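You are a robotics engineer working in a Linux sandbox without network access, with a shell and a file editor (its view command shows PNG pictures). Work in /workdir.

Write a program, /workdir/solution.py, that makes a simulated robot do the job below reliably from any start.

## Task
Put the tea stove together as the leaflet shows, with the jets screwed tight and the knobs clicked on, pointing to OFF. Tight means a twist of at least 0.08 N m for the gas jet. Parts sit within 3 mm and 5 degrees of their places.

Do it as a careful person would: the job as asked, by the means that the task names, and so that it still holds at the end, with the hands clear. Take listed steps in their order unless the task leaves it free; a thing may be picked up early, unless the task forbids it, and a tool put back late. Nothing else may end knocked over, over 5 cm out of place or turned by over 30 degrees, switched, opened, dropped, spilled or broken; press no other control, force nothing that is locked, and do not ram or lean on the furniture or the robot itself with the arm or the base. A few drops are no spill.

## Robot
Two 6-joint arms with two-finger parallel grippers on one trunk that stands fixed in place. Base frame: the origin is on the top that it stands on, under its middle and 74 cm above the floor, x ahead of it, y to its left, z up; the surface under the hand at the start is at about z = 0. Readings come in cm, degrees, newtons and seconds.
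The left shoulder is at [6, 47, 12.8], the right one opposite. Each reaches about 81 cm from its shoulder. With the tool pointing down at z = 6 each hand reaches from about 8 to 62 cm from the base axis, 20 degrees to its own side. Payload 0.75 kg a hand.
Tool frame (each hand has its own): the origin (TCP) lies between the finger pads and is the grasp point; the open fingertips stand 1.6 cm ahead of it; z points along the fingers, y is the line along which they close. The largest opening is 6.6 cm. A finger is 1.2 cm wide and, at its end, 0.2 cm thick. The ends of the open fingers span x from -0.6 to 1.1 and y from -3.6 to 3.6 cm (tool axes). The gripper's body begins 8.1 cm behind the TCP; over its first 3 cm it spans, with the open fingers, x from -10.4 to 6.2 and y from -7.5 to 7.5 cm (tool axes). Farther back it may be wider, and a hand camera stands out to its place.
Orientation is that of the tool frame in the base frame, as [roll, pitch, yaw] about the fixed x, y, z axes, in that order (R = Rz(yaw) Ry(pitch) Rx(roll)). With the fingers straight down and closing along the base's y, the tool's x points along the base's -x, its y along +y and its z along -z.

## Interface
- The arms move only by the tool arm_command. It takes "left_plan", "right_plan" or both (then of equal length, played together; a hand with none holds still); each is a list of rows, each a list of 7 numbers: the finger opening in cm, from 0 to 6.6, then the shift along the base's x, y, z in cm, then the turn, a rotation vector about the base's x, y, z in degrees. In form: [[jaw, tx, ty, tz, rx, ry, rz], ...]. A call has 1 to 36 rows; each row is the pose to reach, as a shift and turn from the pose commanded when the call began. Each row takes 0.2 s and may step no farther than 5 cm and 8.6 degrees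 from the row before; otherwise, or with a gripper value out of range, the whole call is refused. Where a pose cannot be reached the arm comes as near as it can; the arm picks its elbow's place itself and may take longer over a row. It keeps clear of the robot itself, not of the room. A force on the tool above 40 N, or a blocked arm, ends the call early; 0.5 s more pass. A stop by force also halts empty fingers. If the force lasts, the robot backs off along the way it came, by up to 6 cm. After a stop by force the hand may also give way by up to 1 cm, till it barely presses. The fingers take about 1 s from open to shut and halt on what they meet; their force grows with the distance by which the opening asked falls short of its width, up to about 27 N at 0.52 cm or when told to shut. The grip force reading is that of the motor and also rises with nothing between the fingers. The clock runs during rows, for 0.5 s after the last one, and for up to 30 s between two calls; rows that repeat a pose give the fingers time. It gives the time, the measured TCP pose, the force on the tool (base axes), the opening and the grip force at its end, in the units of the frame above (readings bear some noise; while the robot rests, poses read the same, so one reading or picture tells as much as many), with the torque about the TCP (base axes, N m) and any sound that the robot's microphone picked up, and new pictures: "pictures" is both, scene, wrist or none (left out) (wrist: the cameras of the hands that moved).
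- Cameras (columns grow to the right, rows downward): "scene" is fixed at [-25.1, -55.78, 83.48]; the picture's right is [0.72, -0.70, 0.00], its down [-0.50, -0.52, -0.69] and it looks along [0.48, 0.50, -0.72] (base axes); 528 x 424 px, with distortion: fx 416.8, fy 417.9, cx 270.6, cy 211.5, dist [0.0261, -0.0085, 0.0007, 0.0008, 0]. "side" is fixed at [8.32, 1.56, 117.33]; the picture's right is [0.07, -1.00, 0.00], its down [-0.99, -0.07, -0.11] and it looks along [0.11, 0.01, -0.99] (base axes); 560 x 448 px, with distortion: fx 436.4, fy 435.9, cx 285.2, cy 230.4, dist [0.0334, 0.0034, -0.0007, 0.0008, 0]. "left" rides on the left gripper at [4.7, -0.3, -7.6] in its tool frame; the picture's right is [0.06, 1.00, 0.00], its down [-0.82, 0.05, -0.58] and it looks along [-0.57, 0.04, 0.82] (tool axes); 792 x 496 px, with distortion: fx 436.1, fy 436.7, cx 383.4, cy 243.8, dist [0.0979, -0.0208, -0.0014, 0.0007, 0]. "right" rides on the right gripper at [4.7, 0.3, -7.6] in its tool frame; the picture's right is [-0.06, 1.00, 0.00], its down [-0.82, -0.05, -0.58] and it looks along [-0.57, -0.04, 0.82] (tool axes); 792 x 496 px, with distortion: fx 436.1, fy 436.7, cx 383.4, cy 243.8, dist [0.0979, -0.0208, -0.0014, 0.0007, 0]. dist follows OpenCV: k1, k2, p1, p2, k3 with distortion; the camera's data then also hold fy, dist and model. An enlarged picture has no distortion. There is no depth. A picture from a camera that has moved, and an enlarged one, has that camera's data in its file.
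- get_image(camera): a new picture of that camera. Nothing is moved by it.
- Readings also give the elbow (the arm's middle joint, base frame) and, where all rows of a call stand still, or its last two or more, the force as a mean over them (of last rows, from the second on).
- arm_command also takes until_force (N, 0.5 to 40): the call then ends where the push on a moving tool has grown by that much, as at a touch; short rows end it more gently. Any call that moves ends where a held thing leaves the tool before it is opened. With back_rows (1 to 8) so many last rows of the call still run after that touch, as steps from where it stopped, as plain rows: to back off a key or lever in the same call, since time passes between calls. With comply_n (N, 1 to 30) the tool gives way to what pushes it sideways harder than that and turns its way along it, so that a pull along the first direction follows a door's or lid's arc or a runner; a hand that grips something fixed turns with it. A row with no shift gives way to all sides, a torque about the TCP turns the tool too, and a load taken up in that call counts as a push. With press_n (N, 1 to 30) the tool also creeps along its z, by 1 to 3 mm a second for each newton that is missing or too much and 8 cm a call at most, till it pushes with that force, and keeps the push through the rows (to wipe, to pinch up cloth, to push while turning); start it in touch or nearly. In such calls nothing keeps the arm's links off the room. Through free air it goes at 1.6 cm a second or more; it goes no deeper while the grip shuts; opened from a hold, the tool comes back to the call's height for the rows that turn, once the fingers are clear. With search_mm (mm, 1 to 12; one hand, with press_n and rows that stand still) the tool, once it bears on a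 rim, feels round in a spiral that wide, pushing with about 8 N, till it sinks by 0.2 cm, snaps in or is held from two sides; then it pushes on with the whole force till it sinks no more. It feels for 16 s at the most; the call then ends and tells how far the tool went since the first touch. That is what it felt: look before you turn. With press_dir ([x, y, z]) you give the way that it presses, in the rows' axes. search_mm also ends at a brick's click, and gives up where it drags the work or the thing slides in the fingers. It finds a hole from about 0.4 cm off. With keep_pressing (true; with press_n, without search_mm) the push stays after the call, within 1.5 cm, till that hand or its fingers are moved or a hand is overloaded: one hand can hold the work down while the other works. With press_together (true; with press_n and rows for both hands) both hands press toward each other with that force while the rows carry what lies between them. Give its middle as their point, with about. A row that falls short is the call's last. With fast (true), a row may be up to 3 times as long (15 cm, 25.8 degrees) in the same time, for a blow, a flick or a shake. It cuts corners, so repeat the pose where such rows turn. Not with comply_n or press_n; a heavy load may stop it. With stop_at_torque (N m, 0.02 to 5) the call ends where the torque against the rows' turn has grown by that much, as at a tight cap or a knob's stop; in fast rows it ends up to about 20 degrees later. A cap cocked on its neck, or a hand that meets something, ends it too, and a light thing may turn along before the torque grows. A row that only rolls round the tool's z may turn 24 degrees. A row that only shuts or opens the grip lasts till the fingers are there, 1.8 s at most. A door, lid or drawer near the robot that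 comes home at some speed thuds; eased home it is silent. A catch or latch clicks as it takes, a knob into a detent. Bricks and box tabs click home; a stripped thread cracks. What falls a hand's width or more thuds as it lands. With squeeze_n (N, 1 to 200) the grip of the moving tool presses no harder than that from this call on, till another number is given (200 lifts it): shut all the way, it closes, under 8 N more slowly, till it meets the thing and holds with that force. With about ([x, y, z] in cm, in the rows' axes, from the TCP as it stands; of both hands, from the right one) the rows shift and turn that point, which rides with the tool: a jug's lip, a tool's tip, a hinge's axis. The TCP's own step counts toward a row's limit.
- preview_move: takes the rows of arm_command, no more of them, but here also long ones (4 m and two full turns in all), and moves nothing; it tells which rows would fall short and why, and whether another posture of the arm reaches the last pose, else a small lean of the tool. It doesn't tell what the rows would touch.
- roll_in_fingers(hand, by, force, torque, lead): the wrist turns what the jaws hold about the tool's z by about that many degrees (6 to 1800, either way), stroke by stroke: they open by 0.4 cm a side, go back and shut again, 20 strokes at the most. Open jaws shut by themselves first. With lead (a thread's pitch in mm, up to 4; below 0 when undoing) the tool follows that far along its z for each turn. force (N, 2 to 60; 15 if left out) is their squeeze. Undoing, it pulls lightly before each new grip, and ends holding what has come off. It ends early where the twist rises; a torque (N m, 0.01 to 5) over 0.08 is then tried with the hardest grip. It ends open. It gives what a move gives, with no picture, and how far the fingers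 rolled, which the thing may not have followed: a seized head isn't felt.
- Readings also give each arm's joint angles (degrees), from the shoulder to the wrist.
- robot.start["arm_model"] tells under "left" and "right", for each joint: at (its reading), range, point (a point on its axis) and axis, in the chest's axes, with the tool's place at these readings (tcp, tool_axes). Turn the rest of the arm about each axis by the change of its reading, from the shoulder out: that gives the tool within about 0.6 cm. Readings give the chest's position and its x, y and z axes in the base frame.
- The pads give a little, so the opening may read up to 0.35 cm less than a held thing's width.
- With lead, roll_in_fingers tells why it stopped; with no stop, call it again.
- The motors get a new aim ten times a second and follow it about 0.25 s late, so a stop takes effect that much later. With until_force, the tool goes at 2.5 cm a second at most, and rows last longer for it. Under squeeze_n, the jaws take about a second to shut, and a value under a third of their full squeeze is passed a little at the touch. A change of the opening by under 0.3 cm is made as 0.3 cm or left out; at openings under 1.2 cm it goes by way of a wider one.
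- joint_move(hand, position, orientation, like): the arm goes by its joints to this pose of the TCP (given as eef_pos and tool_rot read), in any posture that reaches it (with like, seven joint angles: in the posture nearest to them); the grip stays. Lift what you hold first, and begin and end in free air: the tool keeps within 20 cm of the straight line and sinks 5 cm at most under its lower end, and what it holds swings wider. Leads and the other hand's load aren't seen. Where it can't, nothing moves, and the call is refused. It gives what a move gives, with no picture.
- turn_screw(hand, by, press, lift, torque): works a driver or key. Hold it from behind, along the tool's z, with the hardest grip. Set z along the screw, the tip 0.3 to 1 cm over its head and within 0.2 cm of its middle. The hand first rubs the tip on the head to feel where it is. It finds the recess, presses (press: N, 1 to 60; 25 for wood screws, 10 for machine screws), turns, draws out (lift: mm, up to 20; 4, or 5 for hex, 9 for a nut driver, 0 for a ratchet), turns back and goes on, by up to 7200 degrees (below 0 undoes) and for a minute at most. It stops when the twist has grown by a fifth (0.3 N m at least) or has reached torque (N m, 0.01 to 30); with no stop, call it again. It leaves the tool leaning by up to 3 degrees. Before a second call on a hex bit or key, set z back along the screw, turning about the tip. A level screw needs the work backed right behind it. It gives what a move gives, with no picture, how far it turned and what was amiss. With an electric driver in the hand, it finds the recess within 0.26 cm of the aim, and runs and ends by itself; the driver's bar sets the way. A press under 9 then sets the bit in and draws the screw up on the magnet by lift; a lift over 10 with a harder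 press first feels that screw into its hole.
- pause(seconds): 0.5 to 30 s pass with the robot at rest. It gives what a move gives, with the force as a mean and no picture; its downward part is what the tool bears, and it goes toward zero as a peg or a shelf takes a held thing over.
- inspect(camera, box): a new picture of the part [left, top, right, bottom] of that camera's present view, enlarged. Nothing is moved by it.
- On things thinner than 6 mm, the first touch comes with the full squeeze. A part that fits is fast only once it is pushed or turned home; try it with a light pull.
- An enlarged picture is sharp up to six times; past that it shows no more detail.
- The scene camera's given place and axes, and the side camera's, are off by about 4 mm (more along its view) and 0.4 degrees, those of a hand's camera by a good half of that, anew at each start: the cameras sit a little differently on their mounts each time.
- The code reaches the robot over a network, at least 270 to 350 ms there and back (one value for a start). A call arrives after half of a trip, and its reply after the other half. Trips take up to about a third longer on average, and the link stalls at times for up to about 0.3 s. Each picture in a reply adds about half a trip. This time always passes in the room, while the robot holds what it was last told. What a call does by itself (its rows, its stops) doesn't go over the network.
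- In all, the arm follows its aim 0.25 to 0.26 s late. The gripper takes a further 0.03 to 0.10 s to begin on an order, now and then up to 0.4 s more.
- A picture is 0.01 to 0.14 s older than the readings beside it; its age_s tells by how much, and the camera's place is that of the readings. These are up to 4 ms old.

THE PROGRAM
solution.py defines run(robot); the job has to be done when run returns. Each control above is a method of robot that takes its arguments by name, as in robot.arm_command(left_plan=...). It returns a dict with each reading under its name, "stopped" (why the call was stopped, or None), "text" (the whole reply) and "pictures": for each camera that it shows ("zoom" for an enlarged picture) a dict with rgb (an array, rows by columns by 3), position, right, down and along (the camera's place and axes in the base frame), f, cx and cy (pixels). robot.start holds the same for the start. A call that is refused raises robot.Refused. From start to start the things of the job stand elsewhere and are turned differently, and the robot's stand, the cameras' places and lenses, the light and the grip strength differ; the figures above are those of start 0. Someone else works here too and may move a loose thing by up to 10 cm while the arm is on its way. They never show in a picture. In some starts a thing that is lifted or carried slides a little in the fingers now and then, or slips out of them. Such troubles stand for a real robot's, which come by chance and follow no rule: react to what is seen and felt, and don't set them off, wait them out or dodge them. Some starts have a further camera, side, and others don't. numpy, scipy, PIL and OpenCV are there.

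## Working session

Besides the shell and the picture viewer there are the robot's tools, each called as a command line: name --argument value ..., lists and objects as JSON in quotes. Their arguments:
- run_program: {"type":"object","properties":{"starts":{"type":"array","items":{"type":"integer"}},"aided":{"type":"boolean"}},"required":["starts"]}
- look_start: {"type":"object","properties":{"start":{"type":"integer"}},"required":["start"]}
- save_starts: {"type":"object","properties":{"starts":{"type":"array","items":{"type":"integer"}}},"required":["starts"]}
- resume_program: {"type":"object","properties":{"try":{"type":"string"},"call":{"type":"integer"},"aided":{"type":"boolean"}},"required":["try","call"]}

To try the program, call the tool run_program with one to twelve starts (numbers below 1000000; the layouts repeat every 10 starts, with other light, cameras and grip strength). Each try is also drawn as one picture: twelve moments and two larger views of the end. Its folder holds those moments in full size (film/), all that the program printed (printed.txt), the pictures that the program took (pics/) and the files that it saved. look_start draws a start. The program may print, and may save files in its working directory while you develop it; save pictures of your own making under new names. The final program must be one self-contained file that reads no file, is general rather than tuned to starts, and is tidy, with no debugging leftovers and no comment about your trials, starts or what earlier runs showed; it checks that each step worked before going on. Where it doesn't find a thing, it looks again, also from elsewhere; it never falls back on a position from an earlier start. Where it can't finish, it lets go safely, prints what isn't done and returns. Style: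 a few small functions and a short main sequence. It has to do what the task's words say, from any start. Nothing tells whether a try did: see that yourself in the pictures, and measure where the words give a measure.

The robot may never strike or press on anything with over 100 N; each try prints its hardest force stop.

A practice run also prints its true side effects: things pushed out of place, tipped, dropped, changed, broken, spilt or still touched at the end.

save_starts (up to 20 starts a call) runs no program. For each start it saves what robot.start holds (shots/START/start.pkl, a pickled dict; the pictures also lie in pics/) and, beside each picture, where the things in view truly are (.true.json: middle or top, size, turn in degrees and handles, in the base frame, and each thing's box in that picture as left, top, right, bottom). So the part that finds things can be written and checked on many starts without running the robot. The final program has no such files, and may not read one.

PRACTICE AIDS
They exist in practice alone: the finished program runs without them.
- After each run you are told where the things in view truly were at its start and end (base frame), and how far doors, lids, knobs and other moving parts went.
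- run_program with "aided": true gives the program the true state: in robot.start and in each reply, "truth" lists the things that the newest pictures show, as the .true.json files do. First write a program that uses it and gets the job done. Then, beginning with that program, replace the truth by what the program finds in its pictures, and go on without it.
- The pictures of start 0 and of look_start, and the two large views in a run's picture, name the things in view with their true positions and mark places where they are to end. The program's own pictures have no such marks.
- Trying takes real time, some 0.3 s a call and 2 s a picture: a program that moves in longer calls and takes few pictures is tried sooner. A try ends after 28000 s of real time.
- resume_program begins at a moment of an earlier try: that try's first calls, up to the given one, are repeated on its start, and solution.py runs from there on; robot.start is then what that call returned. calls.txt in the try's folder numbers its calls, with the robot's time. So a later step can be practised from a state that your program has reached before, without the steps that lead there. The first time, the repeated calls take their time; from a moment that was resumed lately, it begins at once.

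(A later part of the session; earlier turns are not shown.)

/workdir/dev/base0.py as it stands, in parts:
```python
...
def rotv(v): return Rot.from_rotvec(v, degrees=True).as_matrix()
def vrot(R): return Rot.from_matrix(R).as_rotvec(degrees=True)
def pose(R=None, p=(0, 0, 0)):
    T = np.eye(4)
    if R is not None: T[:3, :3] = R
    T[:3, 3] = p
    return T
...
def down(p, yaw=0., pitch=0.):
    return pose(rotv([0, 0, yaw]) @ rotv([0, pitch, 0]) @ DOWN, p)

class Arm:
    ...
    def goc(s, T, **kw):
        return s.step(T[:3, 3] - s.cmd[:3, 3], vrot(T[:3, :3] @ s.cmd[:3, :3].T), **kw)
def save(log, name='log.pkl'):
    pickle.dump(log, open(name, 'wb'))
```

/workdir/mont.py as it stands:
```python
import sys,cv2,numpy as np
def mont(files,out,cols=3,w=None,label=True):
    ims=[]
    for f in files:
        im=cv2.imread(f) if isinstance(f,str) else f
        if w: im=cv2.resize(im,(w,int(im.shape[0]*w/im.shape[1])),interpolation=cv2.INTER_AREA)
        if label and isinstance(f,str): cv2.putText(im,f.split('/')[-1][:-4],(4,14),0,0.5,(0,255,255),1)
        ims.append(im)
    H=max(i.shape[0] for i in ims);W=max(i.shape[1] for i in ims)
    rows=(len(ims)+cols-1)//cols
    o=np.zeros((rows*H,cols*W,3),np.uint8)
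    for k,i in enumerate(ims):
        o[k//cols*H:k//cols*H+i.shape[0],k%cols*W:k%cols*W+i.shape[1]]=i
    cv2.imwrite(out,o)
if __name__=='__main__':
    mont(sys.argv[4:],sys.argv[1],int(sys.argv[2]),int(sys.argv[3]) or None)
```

```bash
cd /workdir/dev; cat > cam0.py <<'E'
from kin0 import *
import json
def loadcam(path):
    c = json.load(open(path + '.json'))
    c = {k: (np.array(v) if isinstance(v, list) else v) for k, v in c.items()}
    c['rgb'] = cv2.imread(path + '.png')[:, :, ::-1].copy()
    return c
def campose(c):
    R = np.array([c['right'], c['down'], c['along']]).T
    return pose(Rot.from_matrix(R).as_matrix(), c['position'])
def K(c): return np.array([[c['f'], 0, c['cx']], [0, c.get('fy', c['f']), c['cy']], [0, 0, 1.]])
def ray(c, uv):
    xy = cv2.undistortPoints(np.array(uv, float).reshape(-1, 1, 2), K(c), np.array(c.get('dist', np.zeros(5)), float)).reshape(-1, 2)
    return np.c_[xy, np.ones(len(xy))] @ campose(c)[:3, :3].T
def onplane(c, uv, z):
    d = ray(c, uv); return c['position'] + d * ((z - c['position'][2]) / d[:, 2])[:, None]
def tri(cs, uvs):
    A = np.zeros((3, 3)); b = np.zeros(3)
    for c, uv in zip(cs, uvs):
        d = ray(c, uv)[0]; d /= np.linalg.norm(d); M = np.eye(3) - np.outer(d, d); A += M; b += M @ c['position']
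    return np.linalg.solve(A, b)
E
python3 -c "
from cam0 import *
np.set_printoptions(precision=2,suppress=True,linewidth=200)
a=loadcam('../runs/002_start0/pics/003_zoom'); b=loadcam('../runs/002_start0/pics/004_zoom')
pts=dict(BL=((52,71),(211,28)),BR=((504,101),(484,202)),FR=((491,363),(330,333)),FL=((32,332),(55,124)),studL=((158,173),(214,92)),studR=((386,188),(352,184)),spL=((73,301),(95,117)),spR=((453,327),(320,281)),offL=((77,268),(116,112)),offR=((453,294),(341,274)),lab=((161,314),(139,162)),labR=((363,328),(259,251)),boltR=((503,244),(414,303)))
for k,(u,v) in pts.items(): print(k,tri([a,b],[u,v]))
"
cat > e2.py <<'E'
def proj(c, p):
    d = np.array(p) - c["position"]
    z = d @ c["along"]
    return c["cx"] + c["f"] * (d @ c["right"]) / z, c["cy"] + c["f"] * (d @ c["down"]) / z
def run(robot):
    log = []
    L, R = Arm(robot, 'left', log), Arm(robot, 'right', log)
    for p, yaw, pitch, box in [([30,-11,13],30,0,None),([27,-11,10],30,-25,None),([22,-14,10],0,-25,None),([22,-20,9],60,-25,None),([17,-5,6],0,-25,None),([14,-5,10],0,-10,None),([12,-3,6],0,-25,None)]:
        R.goc(down([*R.cmd[:2,3], 14], yaw, pitch))
        R.goc(down([*p[:2], 14], yaw, pitch))
        R.goc(down(p, yaw, pitch), pictures='wrist')
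        robot.inspect(camera='right', box=[260,20,520,183])
        robot.inspect(camera='right', box=[260,150,520,313])
    save(log)
E
cat base0.py e2.py > ../solution.py
```

```text
BL [45.11 17.41  5.22]
BR [ 44.95 -16.74   5.42]
FR [ 25.11 -16.84   4.79]
FL [25.09 17.36  4.97]
studL [37.27  8.78  6.83]
studR [37.33 -8.14  6.77]
spL [27.43 14.33  6.3 ]
spR [ 27.29 -13.62   6.65]
offL [30.04 14.38  5.29]
offR [ 29.96 -13.65   5.41]
lab [27.03  7.87  5.32]
labR [26.98 -7.14  5.37]
boltR [ 34.93 -17.87   1.2 ]
```

run_program --starts '[0]'

```text
start 0: the program ran to its end; ended at 41 s after 35 calls; force stops 0; side effects: none; picture: runs/005_start0/film.png
truly, at the start (base frame, cm): pan support middle [35.1, 32.7, 3.3], turned -142.0 degrees; mixer cup middle [9.7, 23.4, 1.5], turned 100.0 degrees; large flame crown middle [6.3, -32.3, 1.0], turned 170.0 degrees; large burner cap middle [22.5, 50.7, 0.9], turned 11.0 degrees; pan support middle [47.0, -26.6, 3.3], turned 16.0 degrees; mixer cup middle [26.1, -33.1, 1.5], turned 5.0 degrees; small flame crown middle [8.3, 12.4, 1.0], turned -176.0 degrees; small burner cap middle [24.5, -24.2, 0.9], turned -174.0 degrees; spill pan middle [14.3, -3.7, 1.3], turned -106.0 degrees; gas jet middle [15.0, 6.9, 0.8], turned 169.0 degrees; gas knob middle [28.8, 19.2, 1.3], turned 160.0 degrees; gas jet middle [33.1, -32.5, 0.8], turned -31.0 degrees; gas knob middle [10.7, -15.4, 1.3], turned -150.0 degrees
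truly, at the end (base frame, cm): pan support middle [35.1, 32.7, 3.3], turned -142.0 degrees; mixer cup middle [9.7, 23.4, 1.5], turned 100.0 degrees; large flame crown middle [6.3, -32.3, 1.0], turned 170.0 degrees; large burner cap middle [22.5, 50.7, 0.9], turned 11.0 degrees; pan support middle [47.0, -26.6, 3.3], turned 16.0 degrees; mixer cup middle [26.1, -33.1, 1.5], turned 5.0 degrees; small flame crown middle [8.3, 12.4, 1.0], turned -176.0 degrees; small burner cap middle [24.5, -24.2, 0.9], turned -174.0 degrees; spill pan middle [14.3, -3.7, 1.3], turned -106.0 degrees; gas jet middle [15.0, 6.9, 0.8], turned 169.0 degrees; gas knob middle [28.8, 19.2, 1.3], turned 160.0 degrees; gas jet middle [33.1, -32.5, 0.8], turned -31.0 degrees; gas knob middle [10.7, -15.4, 1.3], turned -150.0 degrees
```

```bash
cd /workdir; P=runs/005_start0/pics; python3 mont.py v/a.png 3 600 $(ls $P/0*.png | grep -v 000_ | sort | head -12);  python3 mont.py v/b.png 3 600 $(ls $P/0*.png | grep -v 000_ | sort | tail -9)
```

```text
(no output)
```

View /workdir/v/a.png

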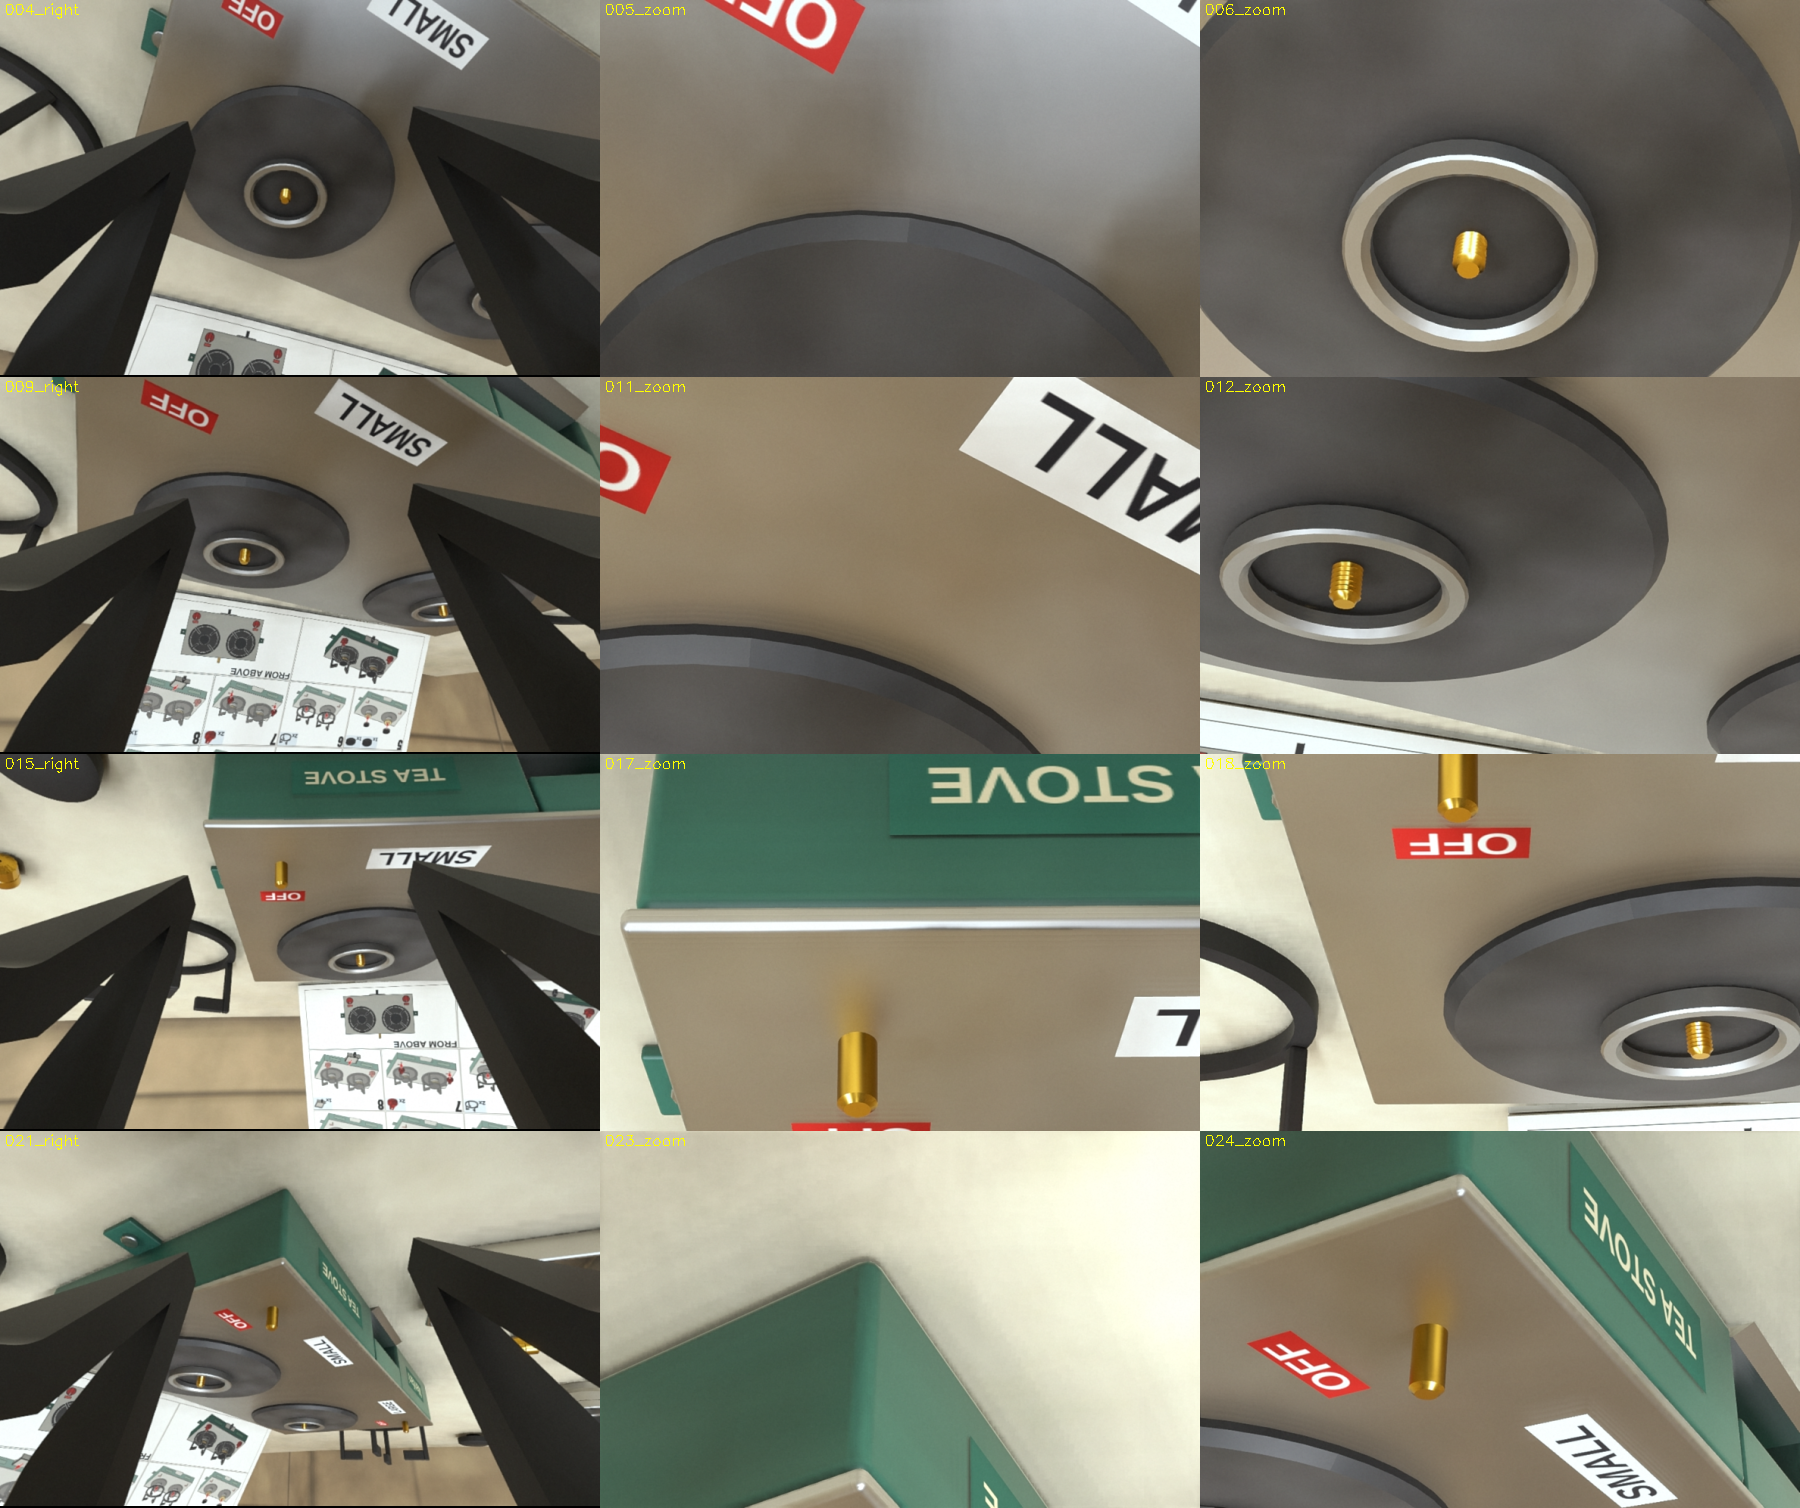

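View /workdir/v/b.png

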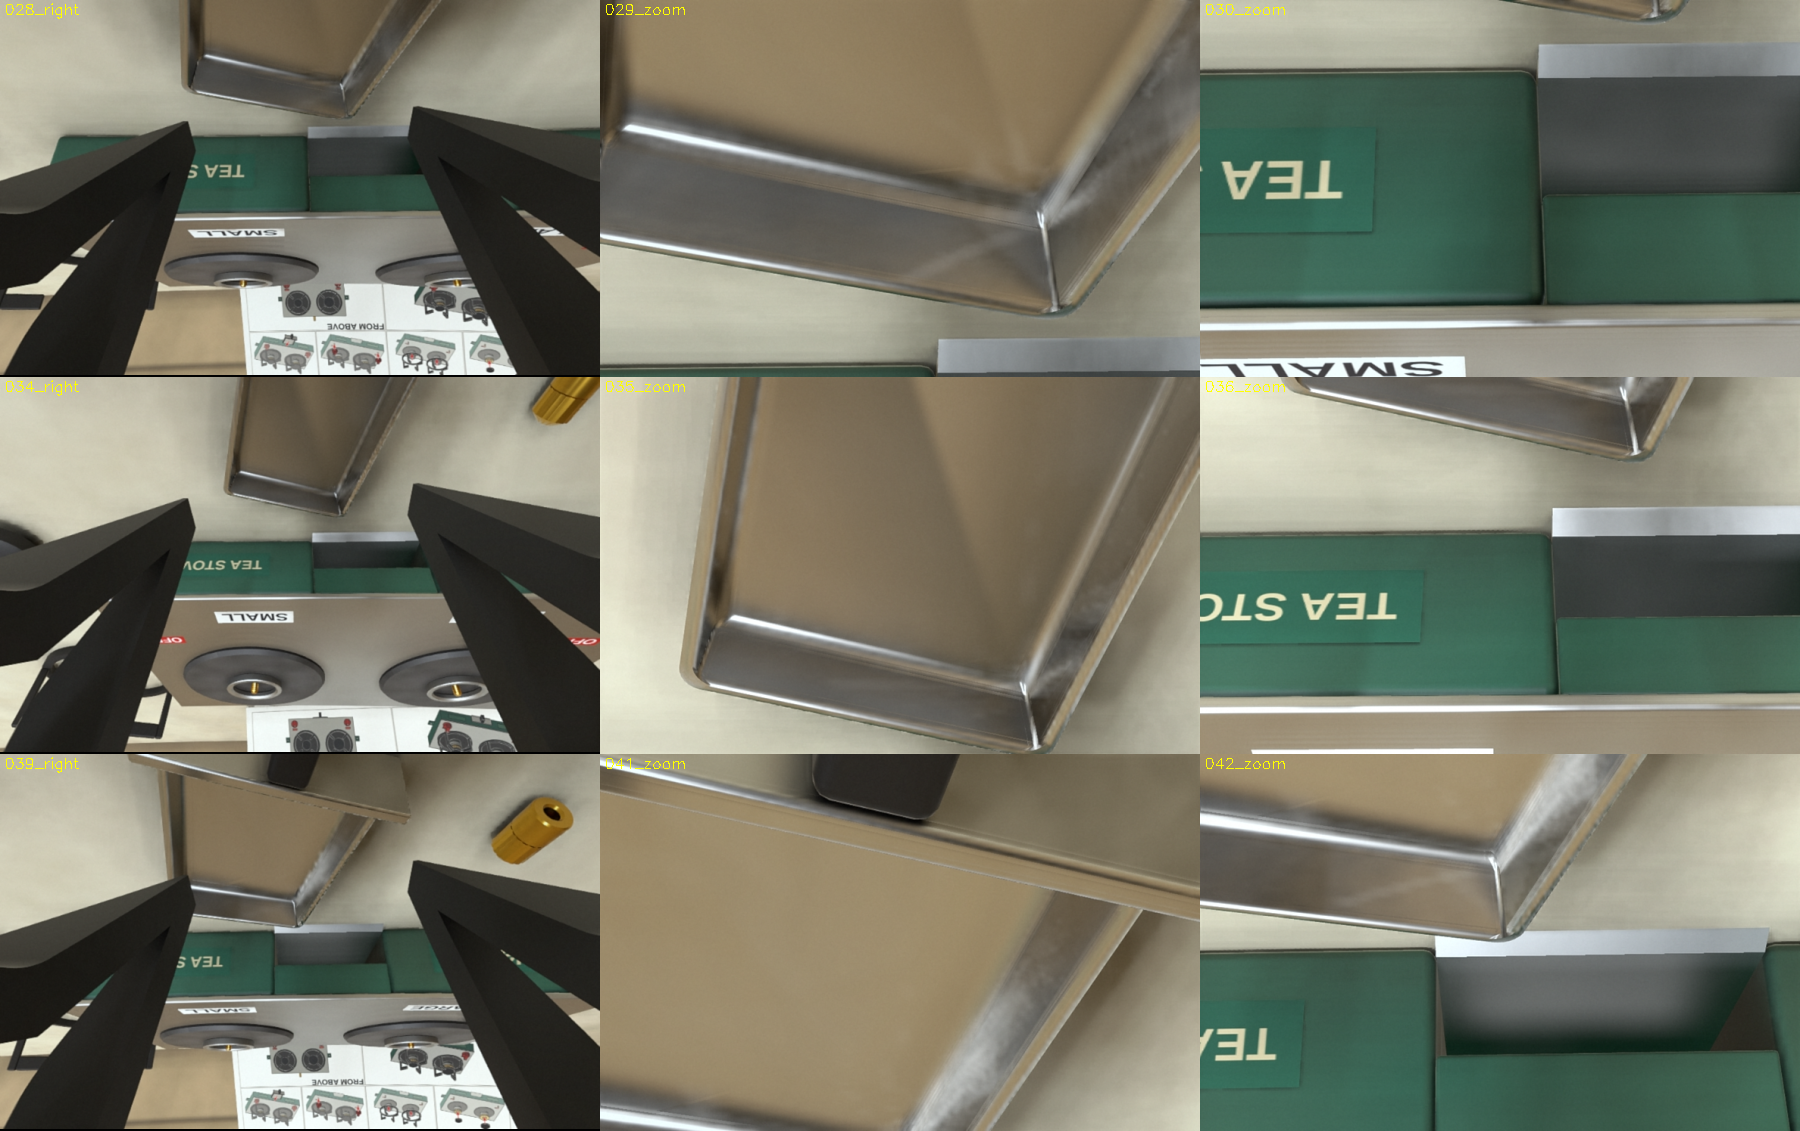

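```bash
cd /workdir/dev; cat > fit0.py <<'E'
from cam0 import *
CH = dict(dark=(-1/3, -1/3, -1/3), light=(1/3, 1/3, 1/3), red=(1, -1, 0), brass=(.7, .3, -1), green=(-1, 1, 0))
def inv(T): return pose(T[:3, :3].T, -T[:3, :3].T @ T[:3, 3])
def app(T, P): return np.asarray(P) @ T[:3, :3].T + T[:3, 3]
def lathe(prof, at=(0, 0), n=48):
    a = np.arange(n) * 2 * np.pi / n
    return np.vstack([np.c_[at[0] + r * np.cos(a), at[1] + r * np.sin(a), np.full(n, z)] for r, z in prof])
def box(x, y, z): return np.array([[a, b, c] for a in x for b in y for c in z], float)
class View:
    def __init__(s, c):
        s.c = c; s.rgb = c['rgb']; s.img = cv2.GaussianBlur(c['rgb'].astype(np.float32), (0, 0), 0.8)
        s.T = campose(c); s.f = np.array([c['f'], c.get('fy', c['f'])]); s.o = np.array([c['cx'], c['cy']]); s.d = c.get('dist', np.zeros(5))
        s.h, s.w = s.rgb.shape[:2]; s.mask = np.zeros((s.h, s.w), np.uint8)
    def pix(s, Q):
        xy = np.clip(Q[..., :2] / np.maximum(Q[..., 2:], .5), -30, 30); x, y = xy[..., 0], xy[..., 1]
        r2 = np.minimum(x * x + y * y, 2.); k1, k2, p1, p2, _ = s.d
        g = 1 + r2 * (k1 + k2 * r2)
        return np.stack([x * g + 2 * p1 * x * y + p2 * (r2 + 2 * x * x), y * g + p1 * (r2 + 2 * y * y) + 2 * p2 * x * y], -1) * s.f + s.o
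def outline(v, C, V, step):
    Q = app(C, V); xy = (Q[:, :2] / np.maximum(Q[:, 2:], .5)).astype(np.float32)
    i = cv2.convexHull(xy, returnPoints=False)[:, 0]; j = np.roll(i, -1)
    ln = np.linalg.norm(xy[j] - xy[i], axis=1) * v.f[0]; cum = np.r_[0, np.cumsum(ln)]
    t = (np.arange(int(np.clip(cum[-1] / step, 12, 600))) + .5); t = t / len(t) * cum[-1]
    k = np.searchsorted(cum, t) - 1; fr = (t - cum[k]) / ln[k]
    return i[k], j[k], fr
def measure(v, C, pieces, rad, step=6):
    out = []
    for pi, (V, ch) in enumerate(pieces):
        if (app(C, V)[:, 2] < 1).any() and len(V) > 8: continue
        i, j, fr = outline(v, C, V, step)
        P = V[i] + (V[j] - V[i]) * fr[:, None]; Q = app(C, P)
        uv = v.pix(Q); t = v.pix(app(C, P + 1e-3 * (V[j] - V[i]))) - uv; t /= np.linalg.norm(t, axis=1)[:, None] + 1e-12
        n = np.c_[t[:, 1], -t[:, 0]]
        ok = (uv[:, 0] > 3) & (uv[:, 0] < v.w - 4) & (uv[:, 1] > 3) & (uv[:, 1] < v.h - 4) & (Q[:, 2] > 1)
        ok[ok] = v.mask[uv[ok, 1].astype(int), uv[ok, 0].astype(int)] == 0
        if not ok.any(): continue
        i, j, fr, uv, n, t = i[ok], j[ok], fr[ok], uv[ok], n[ok], t[ok]
        s = np.arange(-rad - 2, rad + 2.1, .5)
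        prof = 0
        for o in (-1.5, 0, 1.5):
            g = (uv + o * t)[:, None] + n[:, None] * s[None, :, None]
            prof = prof + cv2.remap(v.img, g.astype(np.float32), None, cv2.INTER_LINEAR, borderMode=cv2.BORDER_REPLICATE) / 3
        d = prof[:, :-4] - prof[:, 4:]; sd = s[2:-2]
        e = np.linalg.norm(d, axis=2) / 1.7 if ch == 'any' else d @ np.array(CH[ch], np.float32)
        pk = (e[:, 1:-1] >= e[:, :-2]) & (e[:, 1:-1] > e[:, 2:])
        sc = np.where(pk, np.sqrt(np.maximum(e[:, 1:-1], 0)) * np.exp(-.5 * (sd[1:-1] / rad) ** 2), 0)
        k = sc.argmax(1) + 1; r = np.arange(len(k)); a, b, c = e[r, k - 1], e[r, k], e[r, k + 1]
        off = sd[k] + .25 * np.clip((a - c) / np.minimum(a - 2 * b + c, -1e-6), -1, 1)
        w = np.clip((b - 2.5) / 8, 0, 1) * (sc.max(1) > 0)
        out.append((pi, i, j, fr, uv + n * off[:, None], n, w))
    return out
def twist(C, x, about):
    R = cv2.Rodrigues(np.radians(x[3:]))[0]
    return pose(R, about - R @ about + x[:3]) @ C
def resid(v, C, pieces, ms):
    return np.concatenate([((v.pix(app(C, pieces[pi][0][i] * (1 - fr[:, None]) + pieces[pi][0][j] * fr[:, None])) - m) * n).sum(1) for pi, i, j, fr, m, n, w in ms])
def fit(v, C, pieces, rads=(20, 12, 8, 5, 3, 3), sig=(1, 1, 1, 3, 3, 3)):
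    C0 = C; x = np.zeros(6); ab = np.array([0, 0, 9.])
    for rad in rads:
        ms = measure(v, twist(C0, x, ab), pieces, rad); w0 = np.concatenate([m[-1] for m in ms])
        for it in range(4):
            r = resid(v, twist(C0, x, ab), pieces, ms)
            J = np.array([resid(v, twist(C0, x + 1e-3 * e, ab), pieces, ms) - r for e in np.eye(6)]).T * 1e3
            sg = max(.6, rad / 4 / (1 + it / 2)); w = w0 / (1 + (r / sg) ** 2) ** 2 / sg ** 2
            x -= np.linalg.solve(J.T @ (J * w[:, None]) + np.diag(1 / np.array(sig, float) ** 2), J.T @ (w * r) + x / np.array(sig, float) ** 2)
    return twist(C0, x, ab), (w0 * (np.abs(r) < 1.2)).mean()
def shift_search(v, C, pieces, R=50):
    G = {}; sc = np.zeros((2 * R + 1, 2 * R + 1), np.float32)
    img = cv2.GaussianBlur(v.img, (0, 0), 2.5)
    for pi, i, j, fr, m, n, w in measure(v, C, pieces, 1, 10):
        ch = pieces[pi][1]
        if ch == 'any': continue
        if ch not in G:
            a = img @ np.array(CH[ch], np.float32); g = np.dstack([cv2.Scharr(a, -1, 1, 0), cv2.Scharr(a, -1, 0, 1)]) / 32
            g /= np.linalg.norm(g, axis=2)[..., None] + 2; g[cv2.dilate(v.mask, np.ones((9, 9))) > 0] = 0
            G[ch] = np.pad(g, ((R + 4, R + 4), (R + 4, R + 4), (0, 0)))
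        for (u, vv), nn in zip(m.astype(int) + 4, n):
            sc += np.maximum(-G[ch][vv:vv + 2 * R + 1, u:u + 2 * R + 1] @ nn.astype(np.float32), 0) ** 2
    dv, du = np.array(np.unravel_index(sc.argmax(), sc.shape)) - R
    return pose(rotv(np.degrees([-dv / v.f[0], du / v.f[0], 0]))) @ C
def draw(v, C, pieces, im=None, sc=1):
    if im is None: im = cv2.resize(v.rgb[:, :, ::-1], None, fx=sc, fy=sc, interpolation=cv2.INTER_CUBIC).copy()
    ms = measure(v, C, pieces, 3)
    if not ms: return im
    r = resid(v, C, pieces, ms); k = 0
    for pi, i, j, fr, m, n, w in ms:
        for mm, nn, ww in zip(m, n, w):
            p = (mm + nn * r[k] + .5) * sc - .5
            cv2.circle(im, (int(p[0] * 16), int(p[1] * 16)), 16, (0, 255, 0) if ww > .3 and abs(r[k]) < 1.2 else (255, 0, 255), -1, cv2.LINE_AA, 4); k += 1
    return im
G0 = dict(H=5.2, hx=10.1, hy=17.1, bx=2.2, by=8.5, pr=6.0, ph1=.15, pr2=5.7, ph=.45, cr=2.35, chh=1.0, ci=1.8, ox=-5.1, oy=14., ohx=.5, ohy=1.2, lx=-8.1, ly=7.5, lhx=.7, lhy=2.5, sx=-7.7, sy=14., sr=.3, sh=1.5, tr=.3, th=1.6, lz=.02)
def stove(g):
    H = g['H']; ps = [(box((-g['hx'], g['hx']), (-g['hy'], g['hy']), (H - .2, H - .03)), 'any')]
    for s in (1, -1):
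        b = (g['bx'], s * g['by'])
        ps += [(lathe([(g['pr'], H), (g['pr'], H + g['ph1']), (g['pr2'], H + g['ph'])], b), 'dark'),
               (box(g['ox'] + np.array([-1, 1]) * g['ohx'], s * g['oy'] + np.array([-1, 1]) * g['ohy'], [H + g['lz']]), 'red'),
               (box(g['lx'] + np.array([-1, 1]) * g['lhx'], s * g['ly'] + np.array([-1, 1]) * g['lhy'], [H + g['lz']]), 'light'),
               (lathe([(g['sr'], H), (g['sr'], H + g['sh'] - .1), (g['sr'] - .1, H + g['sh'])], (g['sx'], s * g['sy']), 16), 'brass'),
               (lathe([(g['tr'], H + g['ph']), (g['tr'], H + g['th'] - .2), (g['tr'] - .12, H + g['th'])], b, 16), 'brass'),
               (lathe([(g['cr'], H + g['chh'])], b), 'light')]
    return ps
def fingermask(v, hand):
    m = np.zeros((v.h, v.w), np.uint8)
    polys = dict(right=[[(0, 240), (250, 152), (265, 200), (170, 496), (0, 496)], [(540, 132), (792, 175), (792, 496), (672, 496), (530, 185)]],
                 left=[[(0, 150), (232, 118), (242, 175), (90, 496), (0, 496)], [(535, 138), (792, 230), (792, 496), (625, 496), (518, 190)]])
    for p in polys[hand]: cv2.fillPoly(m, [np.array(p)], 1)
    return m
E
cat > a1.py <<'E'
from fit0 import *
import glob,sys
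sys.path.insert(0,'..'); from mont import mont
np.set_printoptions(precision=2,suppress=True,linewidth=200)
S = pose(rotv([0,0,-.1]), [35.07,.3,0]); ps = stove(G0); ims=[]; res=[]
for f in sorted(glob.glob('../runs/00[45]_start0/pics/*_right.png')+glob.glob('../runs/00[45]_start0/pics/*_left.png')):
    if '/000_' in f: continue
    v = View(loadcam(f[:-4])); hand=f[:-4].split('_')[-1]; v.mask = fingermask(v, hand)
    C = inv(v.T) @ S
    C = shift_search(v, C, ps); C, q = fit(v, C, ps)
    Tc = S @ inv(C); E = inv(v.T) @ Tc
    print(f[8:11], f.split('/')[-1], round(q,2), 'world', Tc[:3,3]-v.T[:3,3], vrot(Tc[:3,:3]@v.T[:3,:3].T), 'cam', E[:3,3], vrot(E[:3,:3]))
    ims.append(draw(v, C, ps)); res.append((f,C,q))
pickle.dump(res,open('a1.pkl','wb'))
mont(ims[:16],'../v/a.png',4,480)
E
python3 a1.py
```

```text
004 001_right.png 0.57 world [-0.62  0.4  -0.55] [-2.23 -5.21  0.69] cam [ 0.37 -0.83  0.07] [-5.34 -1.2  -1.64]
004 089_right.png 0.61 world [-0.42  0.72 -0.98] [-3.16 -5.92  0.82] cam [ 0.7  -0.95  0.53] [-6.09 -1.83 -2.29]
004 090_right.png 0.34 world [ 0.55  0.06 -0.45] [ 0.35 -2.17 -1.03] cam [-0.31  0.12  0.63] [-1.86 -1.55  0.18]
004 091_right.png 0.34 world [ 0.17 -0.22 -0.61] [ 1.21 -3.01 -1.9 ] cam [-0.19 -0.52  0.38] [-1.42 -3.48 -0.16]
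004 093_right.png 0.5 world [ 0.33  0.38 -0.32] [-0.77 -2.89 -1.03] cam [-0.5  -0.12  0.29] [ 2.47 -1.97 -0.11]
004 094_right.png 0.6 world [ 0.14  0.65 -0.17] [-2.88 -4.22  0.67] cam [0.4  0.35 0.44] [-1.25 -3.71 -3.35]
004 096_right.png 0.72 world [-0.15  0.67 -0.68] [-1.92 -4.63  0.31] cam [ 0.67 -0.54  0.43] [-4.73 -1.21 -1.18]
004 097_right.png 0.68 world [-0.24  0.75 -0.72] [-1.7  -4.61  0.17] cam [ 0.51 -0.91  0.21] [-4.79  0.93  0.6 ]
004 098_right.png 0.54 world [-0.14  0.41 -0.62] [-1.39 -4.54  1.64] cam [ 0.42 -0.49  0.4 ] [-4.67 -0.   -1.84]
004 100_right.png 0.7 world [0.6  0.58 0.16] [-3.29 -3.58  1.65] cam [-0.17  0.76  0.34] [ 0.75 -3.01 -4.1 ]
004 101_right.png 0.72 world [0.45 0.59 0.13] [-2.99 -3.63  0.21] cam [-0.05  0.69  0.32] [ 0.46 -3.71 -2.87]
004 102_right.png 0.69 world [0.29 0.7  0.69] [-3.99 -2.82  0.4 ] cam [-0.36  0.94 -0.18] [ 4.28 -1.73 -1.65]
004 104_right.png 0.62 world [0.98 0.94 0.38] [-4.13 -1.7   1.54] cam [-1.28  0.57 -0.08] [ 4.48  1.11 -1.01]
004 105_right.png 0.53 world [ 0.7   0.27 -0.27] [-1.42 -2.65  2.17] cam [-0.28  0.13  0.74] [-0.97  0.42 -3.55]
004 106_right.png 0.56 world [ 0.12  0.67 -0.27] [-2.72 -4.16  0.84] cam [0.43 0.48 0.35] [-1.3  -4.58 -1.66]
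004 109_left.png 0.68 world [ 0.03  1.83 -0.03] [-2.58  2.16 -0.14] cam [1.82 0.08 0.12] [ 2.3  -2.11 -1.26]
004 111_left.png 0.36 world [1.19 0.03 1.04] [1.41 5.1  1.88] cam [ 0.8   1.31 -0.35] [ 4.76 -0.79 -2.87]
004 112_left.png 0.42 world [1.29 0.29 0.63] [0.1  5.93 0.34] cam [ 1.29  0.21 -0.65] [ 0.46 -4.64 -3.69]
004 113_left.png 0.42 world [0.96 0.19 0.81] [0.39 4.89 0.71] cam [ 0.78  0.94 -0.34] [ 3.9  -2.04 -2.28]
004 115_left.png 0.75 world [1.46 1.62 1.02] [-0.38  5.37  0.34] cam [1.55 1.84 0.08] [ 5.38  0.09 -0.3 ]
004 116_left.png 0.7 world [1.58 1.85 1.01] [-0.07  5.3   0.02] cam [0.7  2.48 0.56] [4.47 2.28 1.7 ]
004 117_left.png 0.73 world [0.79 0.97 0.51] [-2.22  5.33  0.23] cam [ 1.19 -0.   -0.64] [ 1.1  -4.52 -3.44]
004 119_left.png 0.68 world [ 0.73  1.29 -0.06] [-4.26  5.01  0.66] cam [ 0.58 -1.14 -0.74] [-4.8  -3.35 -3.05]
005 004_right.png 0.58 world [ 0.29  0.4  -0.32] [-2.46 -4.02  1.54] cam [0.23 0.17 0.52] [-2.48 -2.35 -3.59]
005 009_right.png 0.56 world [ 0.49  0.32 -0.07] [-1.08 -2.74  2.57] cam [0.06 0.22 0.54] [-1.91  1.19 -3.2 ]
005 015_right.png 0.59 world [0.02 0.41 0.28] [ 0.15 -2.77  2.48] cam [ 0.42  0.24 -0.13] [-2.71  2.37 -0.97]
005 021_right.png 0.29 world [ 1.8   0.85 -1.5 ] [ 0.27 -1.58  3.93] cam [-1.1  -0.45  2.2 ] [-0.97  2.87 -2.97]
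005 028_right.png 0.45 world [ 0.04  0.34 -0.25] [ 0.83 -3.85  2.94] cam [ 0.33 -0.21  0.15] [-3.75  3.13 -0.55]
005 034_right.png 0.66 world [ 0.18  0.21 -0.7 ] [-0.42 -4.53  2.63] cam [ 0.22 -0.38  0.61] [-4.54  1.79 -1.95]
005 039_right.png 0.62 world [ 0.24  0.25 -0.42] [ 0.07 -3.93  3.23] cam [ 0.26 -0.26  0.41] [-3.87  3.01 -1.37]
```

View /workdir/v/a.png

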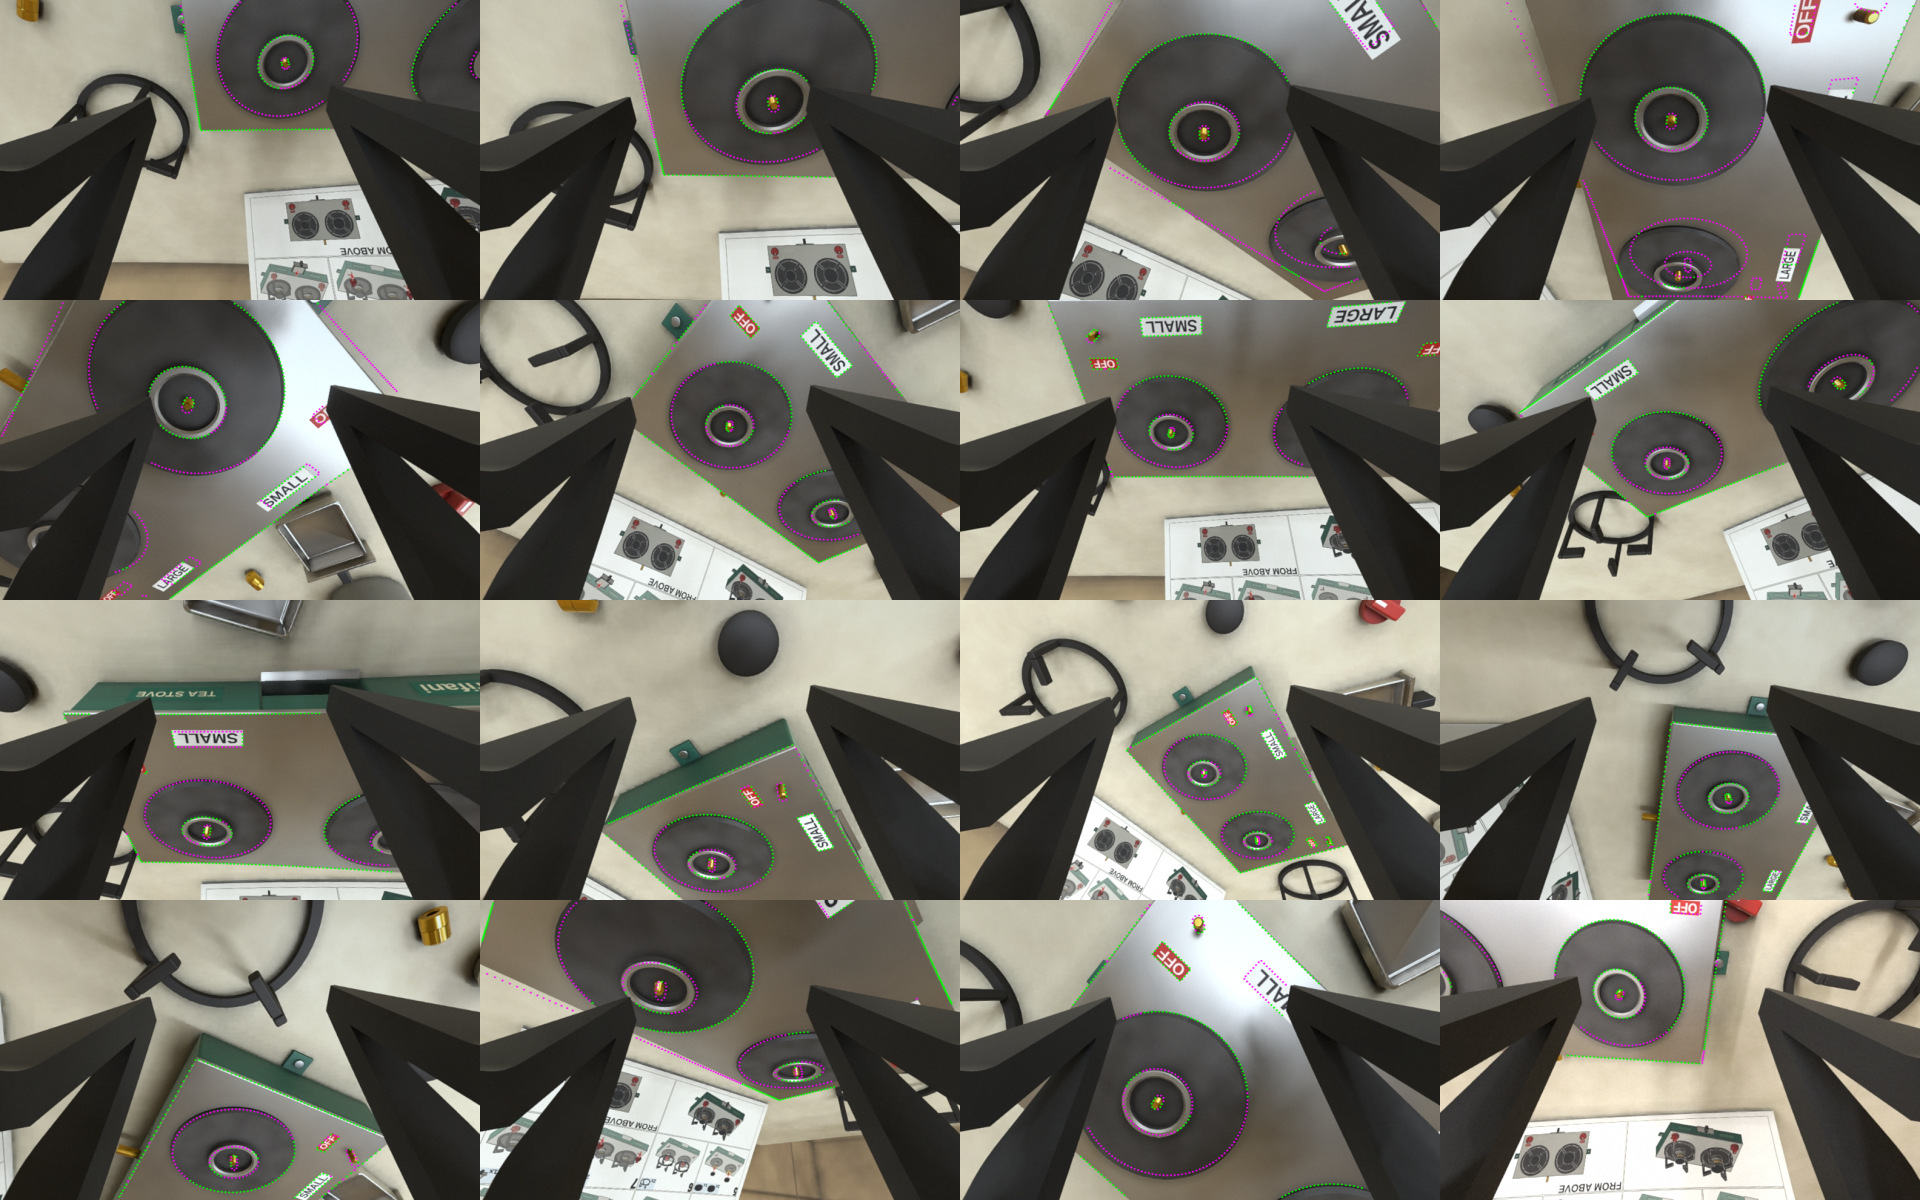

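```bash
cd /workdir/dev; cat > a2.py <<'E'
from fit0 import *
import glob,sys,os
sys.path.insert(0,'..'); from mont import mont
np.set_printoptions(precision=2,suppress=True,linewidth=200)
res=pickle.load(open('a1.pkl','rb')); views=[]; Cs=[]; grp=[]
for f,C,q in res:
    v = View(loadcam(f[:-4])); hand=f[:-4].split('_')[-1]; v.mask = fingermask(v, hand); v.name=f
    views.append([v]); Cs.append(C)
    if '005_' in f[:14]:
        n=int(f.split('/')[-1][:3]); zs=[z for z in sorted(glob.glob('../runs/005_start0/pics/*zoom.png')) if int(z.split('/')[-1][:3])>n][:2]
        for z in zs: views[-1].append(View(loadcam(z[:-4])))
g=dict(G0); free=[k for k in g if k not in ('H','by','lz')]
S = pose(rotv([0,0,-.1]), [35.07,.3,0])
for it,rad in enumerate([8,6,5,4,3,3,3,3,3,3]):
    ps=stove(g)
    if it in (3,6):
        for k,vs in enumerate(views):
            best=fit(vs[0],Cs[k],ps,rads=(3,3))
            for d in ([0,0,0],[3,0,0],[-3,0,0],[0,3,0],[0,-3,0],[0,0,3],[0,0,-3]):
                C=shift_search(vs[0],twist(Cs[k],np.r_[0,0,0,d],np.array([0,0,15.])),ps,30); c=fit(vs[0],C,ps)
                if c[1]>best[1]: best=c
            Cs[k]=best[0]
    A=np.zeros((len(free),)*2); b=np.zeros(len(free)); keep=[]
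    pp=[stove({**g,k:g[k]+1e-3}) for k in free]
    for vs,C in zip(views,Cs):
        rs=[];Jp=[];Jg=[];ws=[]
        for v in vs:
            z=v.f[0]/436
            ms=measure(v,C,ps,int(rad*z),6*z)
            if not ms: continue
            r=resid(v,C,ps,ms); sg=max(.5,rad/4)*z
            ws.append(np.concatenate([m[-1] for m in ms])/(1+(r/sg)**2)**2/sg**2); rs.append(r)
            Jp.append(np.array([resid(v,twist(C,1e-3*e,np.zeros(3)),ps,ms)-r for e in np.eye(6)]).T*1e3)
            Jg.append(np.array([resid(v,C,p,ms)-r for p in pp]).T*1e3)
        r=np.concatenate(rs);w=np.concatenate(ws);Jp=np.vstack(Jp);Jg=np.vstack(Jg)
        U=np.linalg.inv(Jp.T@(Jp*w[:,None])+np.eye(6)*.1); W=Jg.T@(Jp*w[:,None]); bp=Jp.T@(w*r)
        A+=Jg.T@(Jg*w[:,None])-W@U@W.T; b+=Jg.T@(w*r)-W@U@bp; keep.append((U,W,bp))
    dg=-np.linalg.solve(A+np.eye(len(free))*10,b)
    for k,d in zip(free,dg): g[k]+=d
    for i,(U,W,bp) in enumerate(keep): Cs[i]=twist(Cs[i],-U@(bp+W.T@dg),np.zeros(3))
    if it in (4,9): print({k:round(float(x),3) for k,x in g.items()})
ps=stove(g); out=[]
for vs,C in zip(views,Cs):
    C,q=fit(vs[0],C,ps,rads=(3,3)); out.append((vs[0].name,C,q))
print([round(float(o[2]),2) for o in out])
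pickle.dump((g,out),open('a2.pkl','wb'))
mont([draw(views[k][j],Cs[k],ps) for k,j in [(23,0),(23,2),(24,2),(25,1),(25,2),(26,2)]],'../v/a.png',2,None)
E
python3 a2.py
```

```text
{'H': 5.2, 'hx': 10.052, 'hy': 17.073, 'bx': 2.373, 'by': 8.5, 'pr': 6.121, 'ph1': 0.207, 'pr2': 5.832, 'ph': 0.529, 'cr': 2.351, 'chh': 1.03, 'ci': 1.8, 'ox': -5.024, 'oy': 13.998, 'ohx': 0.501, 'ohy': 1.197, 'lx': -8.022, 'ly': 7.496, 'lhx': 0.707, 'lhy': 2.506, 'sx': -7.642, 'sy': 13.992, 'sr': 0.273, 'sh': 1.265, 'tr': 0.29, 'th': 1.317, 'lz': 0.02}
{'H': 5.2, 'hx': 10.038, 'hy': 17.066, 'bx': 2.386, 'by': 8.5, 'pr': 6.123, 'ph1': 0.198, 'pr2': 5.826, 'ph': 0.525, 'cr': 2.351, 'chh': 1.028, 'ci': 1.8, 'ox': -5.011, 'oy': 13.999, 'ohx': 0.502, 'ohy': 1.196, 'lx': -8.01, 'ly': 7.497, 'lhx': 0.706, 'lhy': 2.507, 'sx': -7.63, 'sy': 13.997, 'sr': 0.278, 'sh': 1.206, 'tr': 0.291, 'th': 1.306, 'lz': 0.02}
[0.99, 0.99, 0.97, 0.97, 0.85, 0.93, 0.99, 1.0, 0.98, 0.88, 0.95, 0.87, 0.94, 0.99, 0.9, 0.99, 0.83, 0.93, 0.88, 0.98, 0.94, 0.94, 0.91, 0.97, 0.94, 0.87, 0.89, 0.74, 0.92, 0.76]
```

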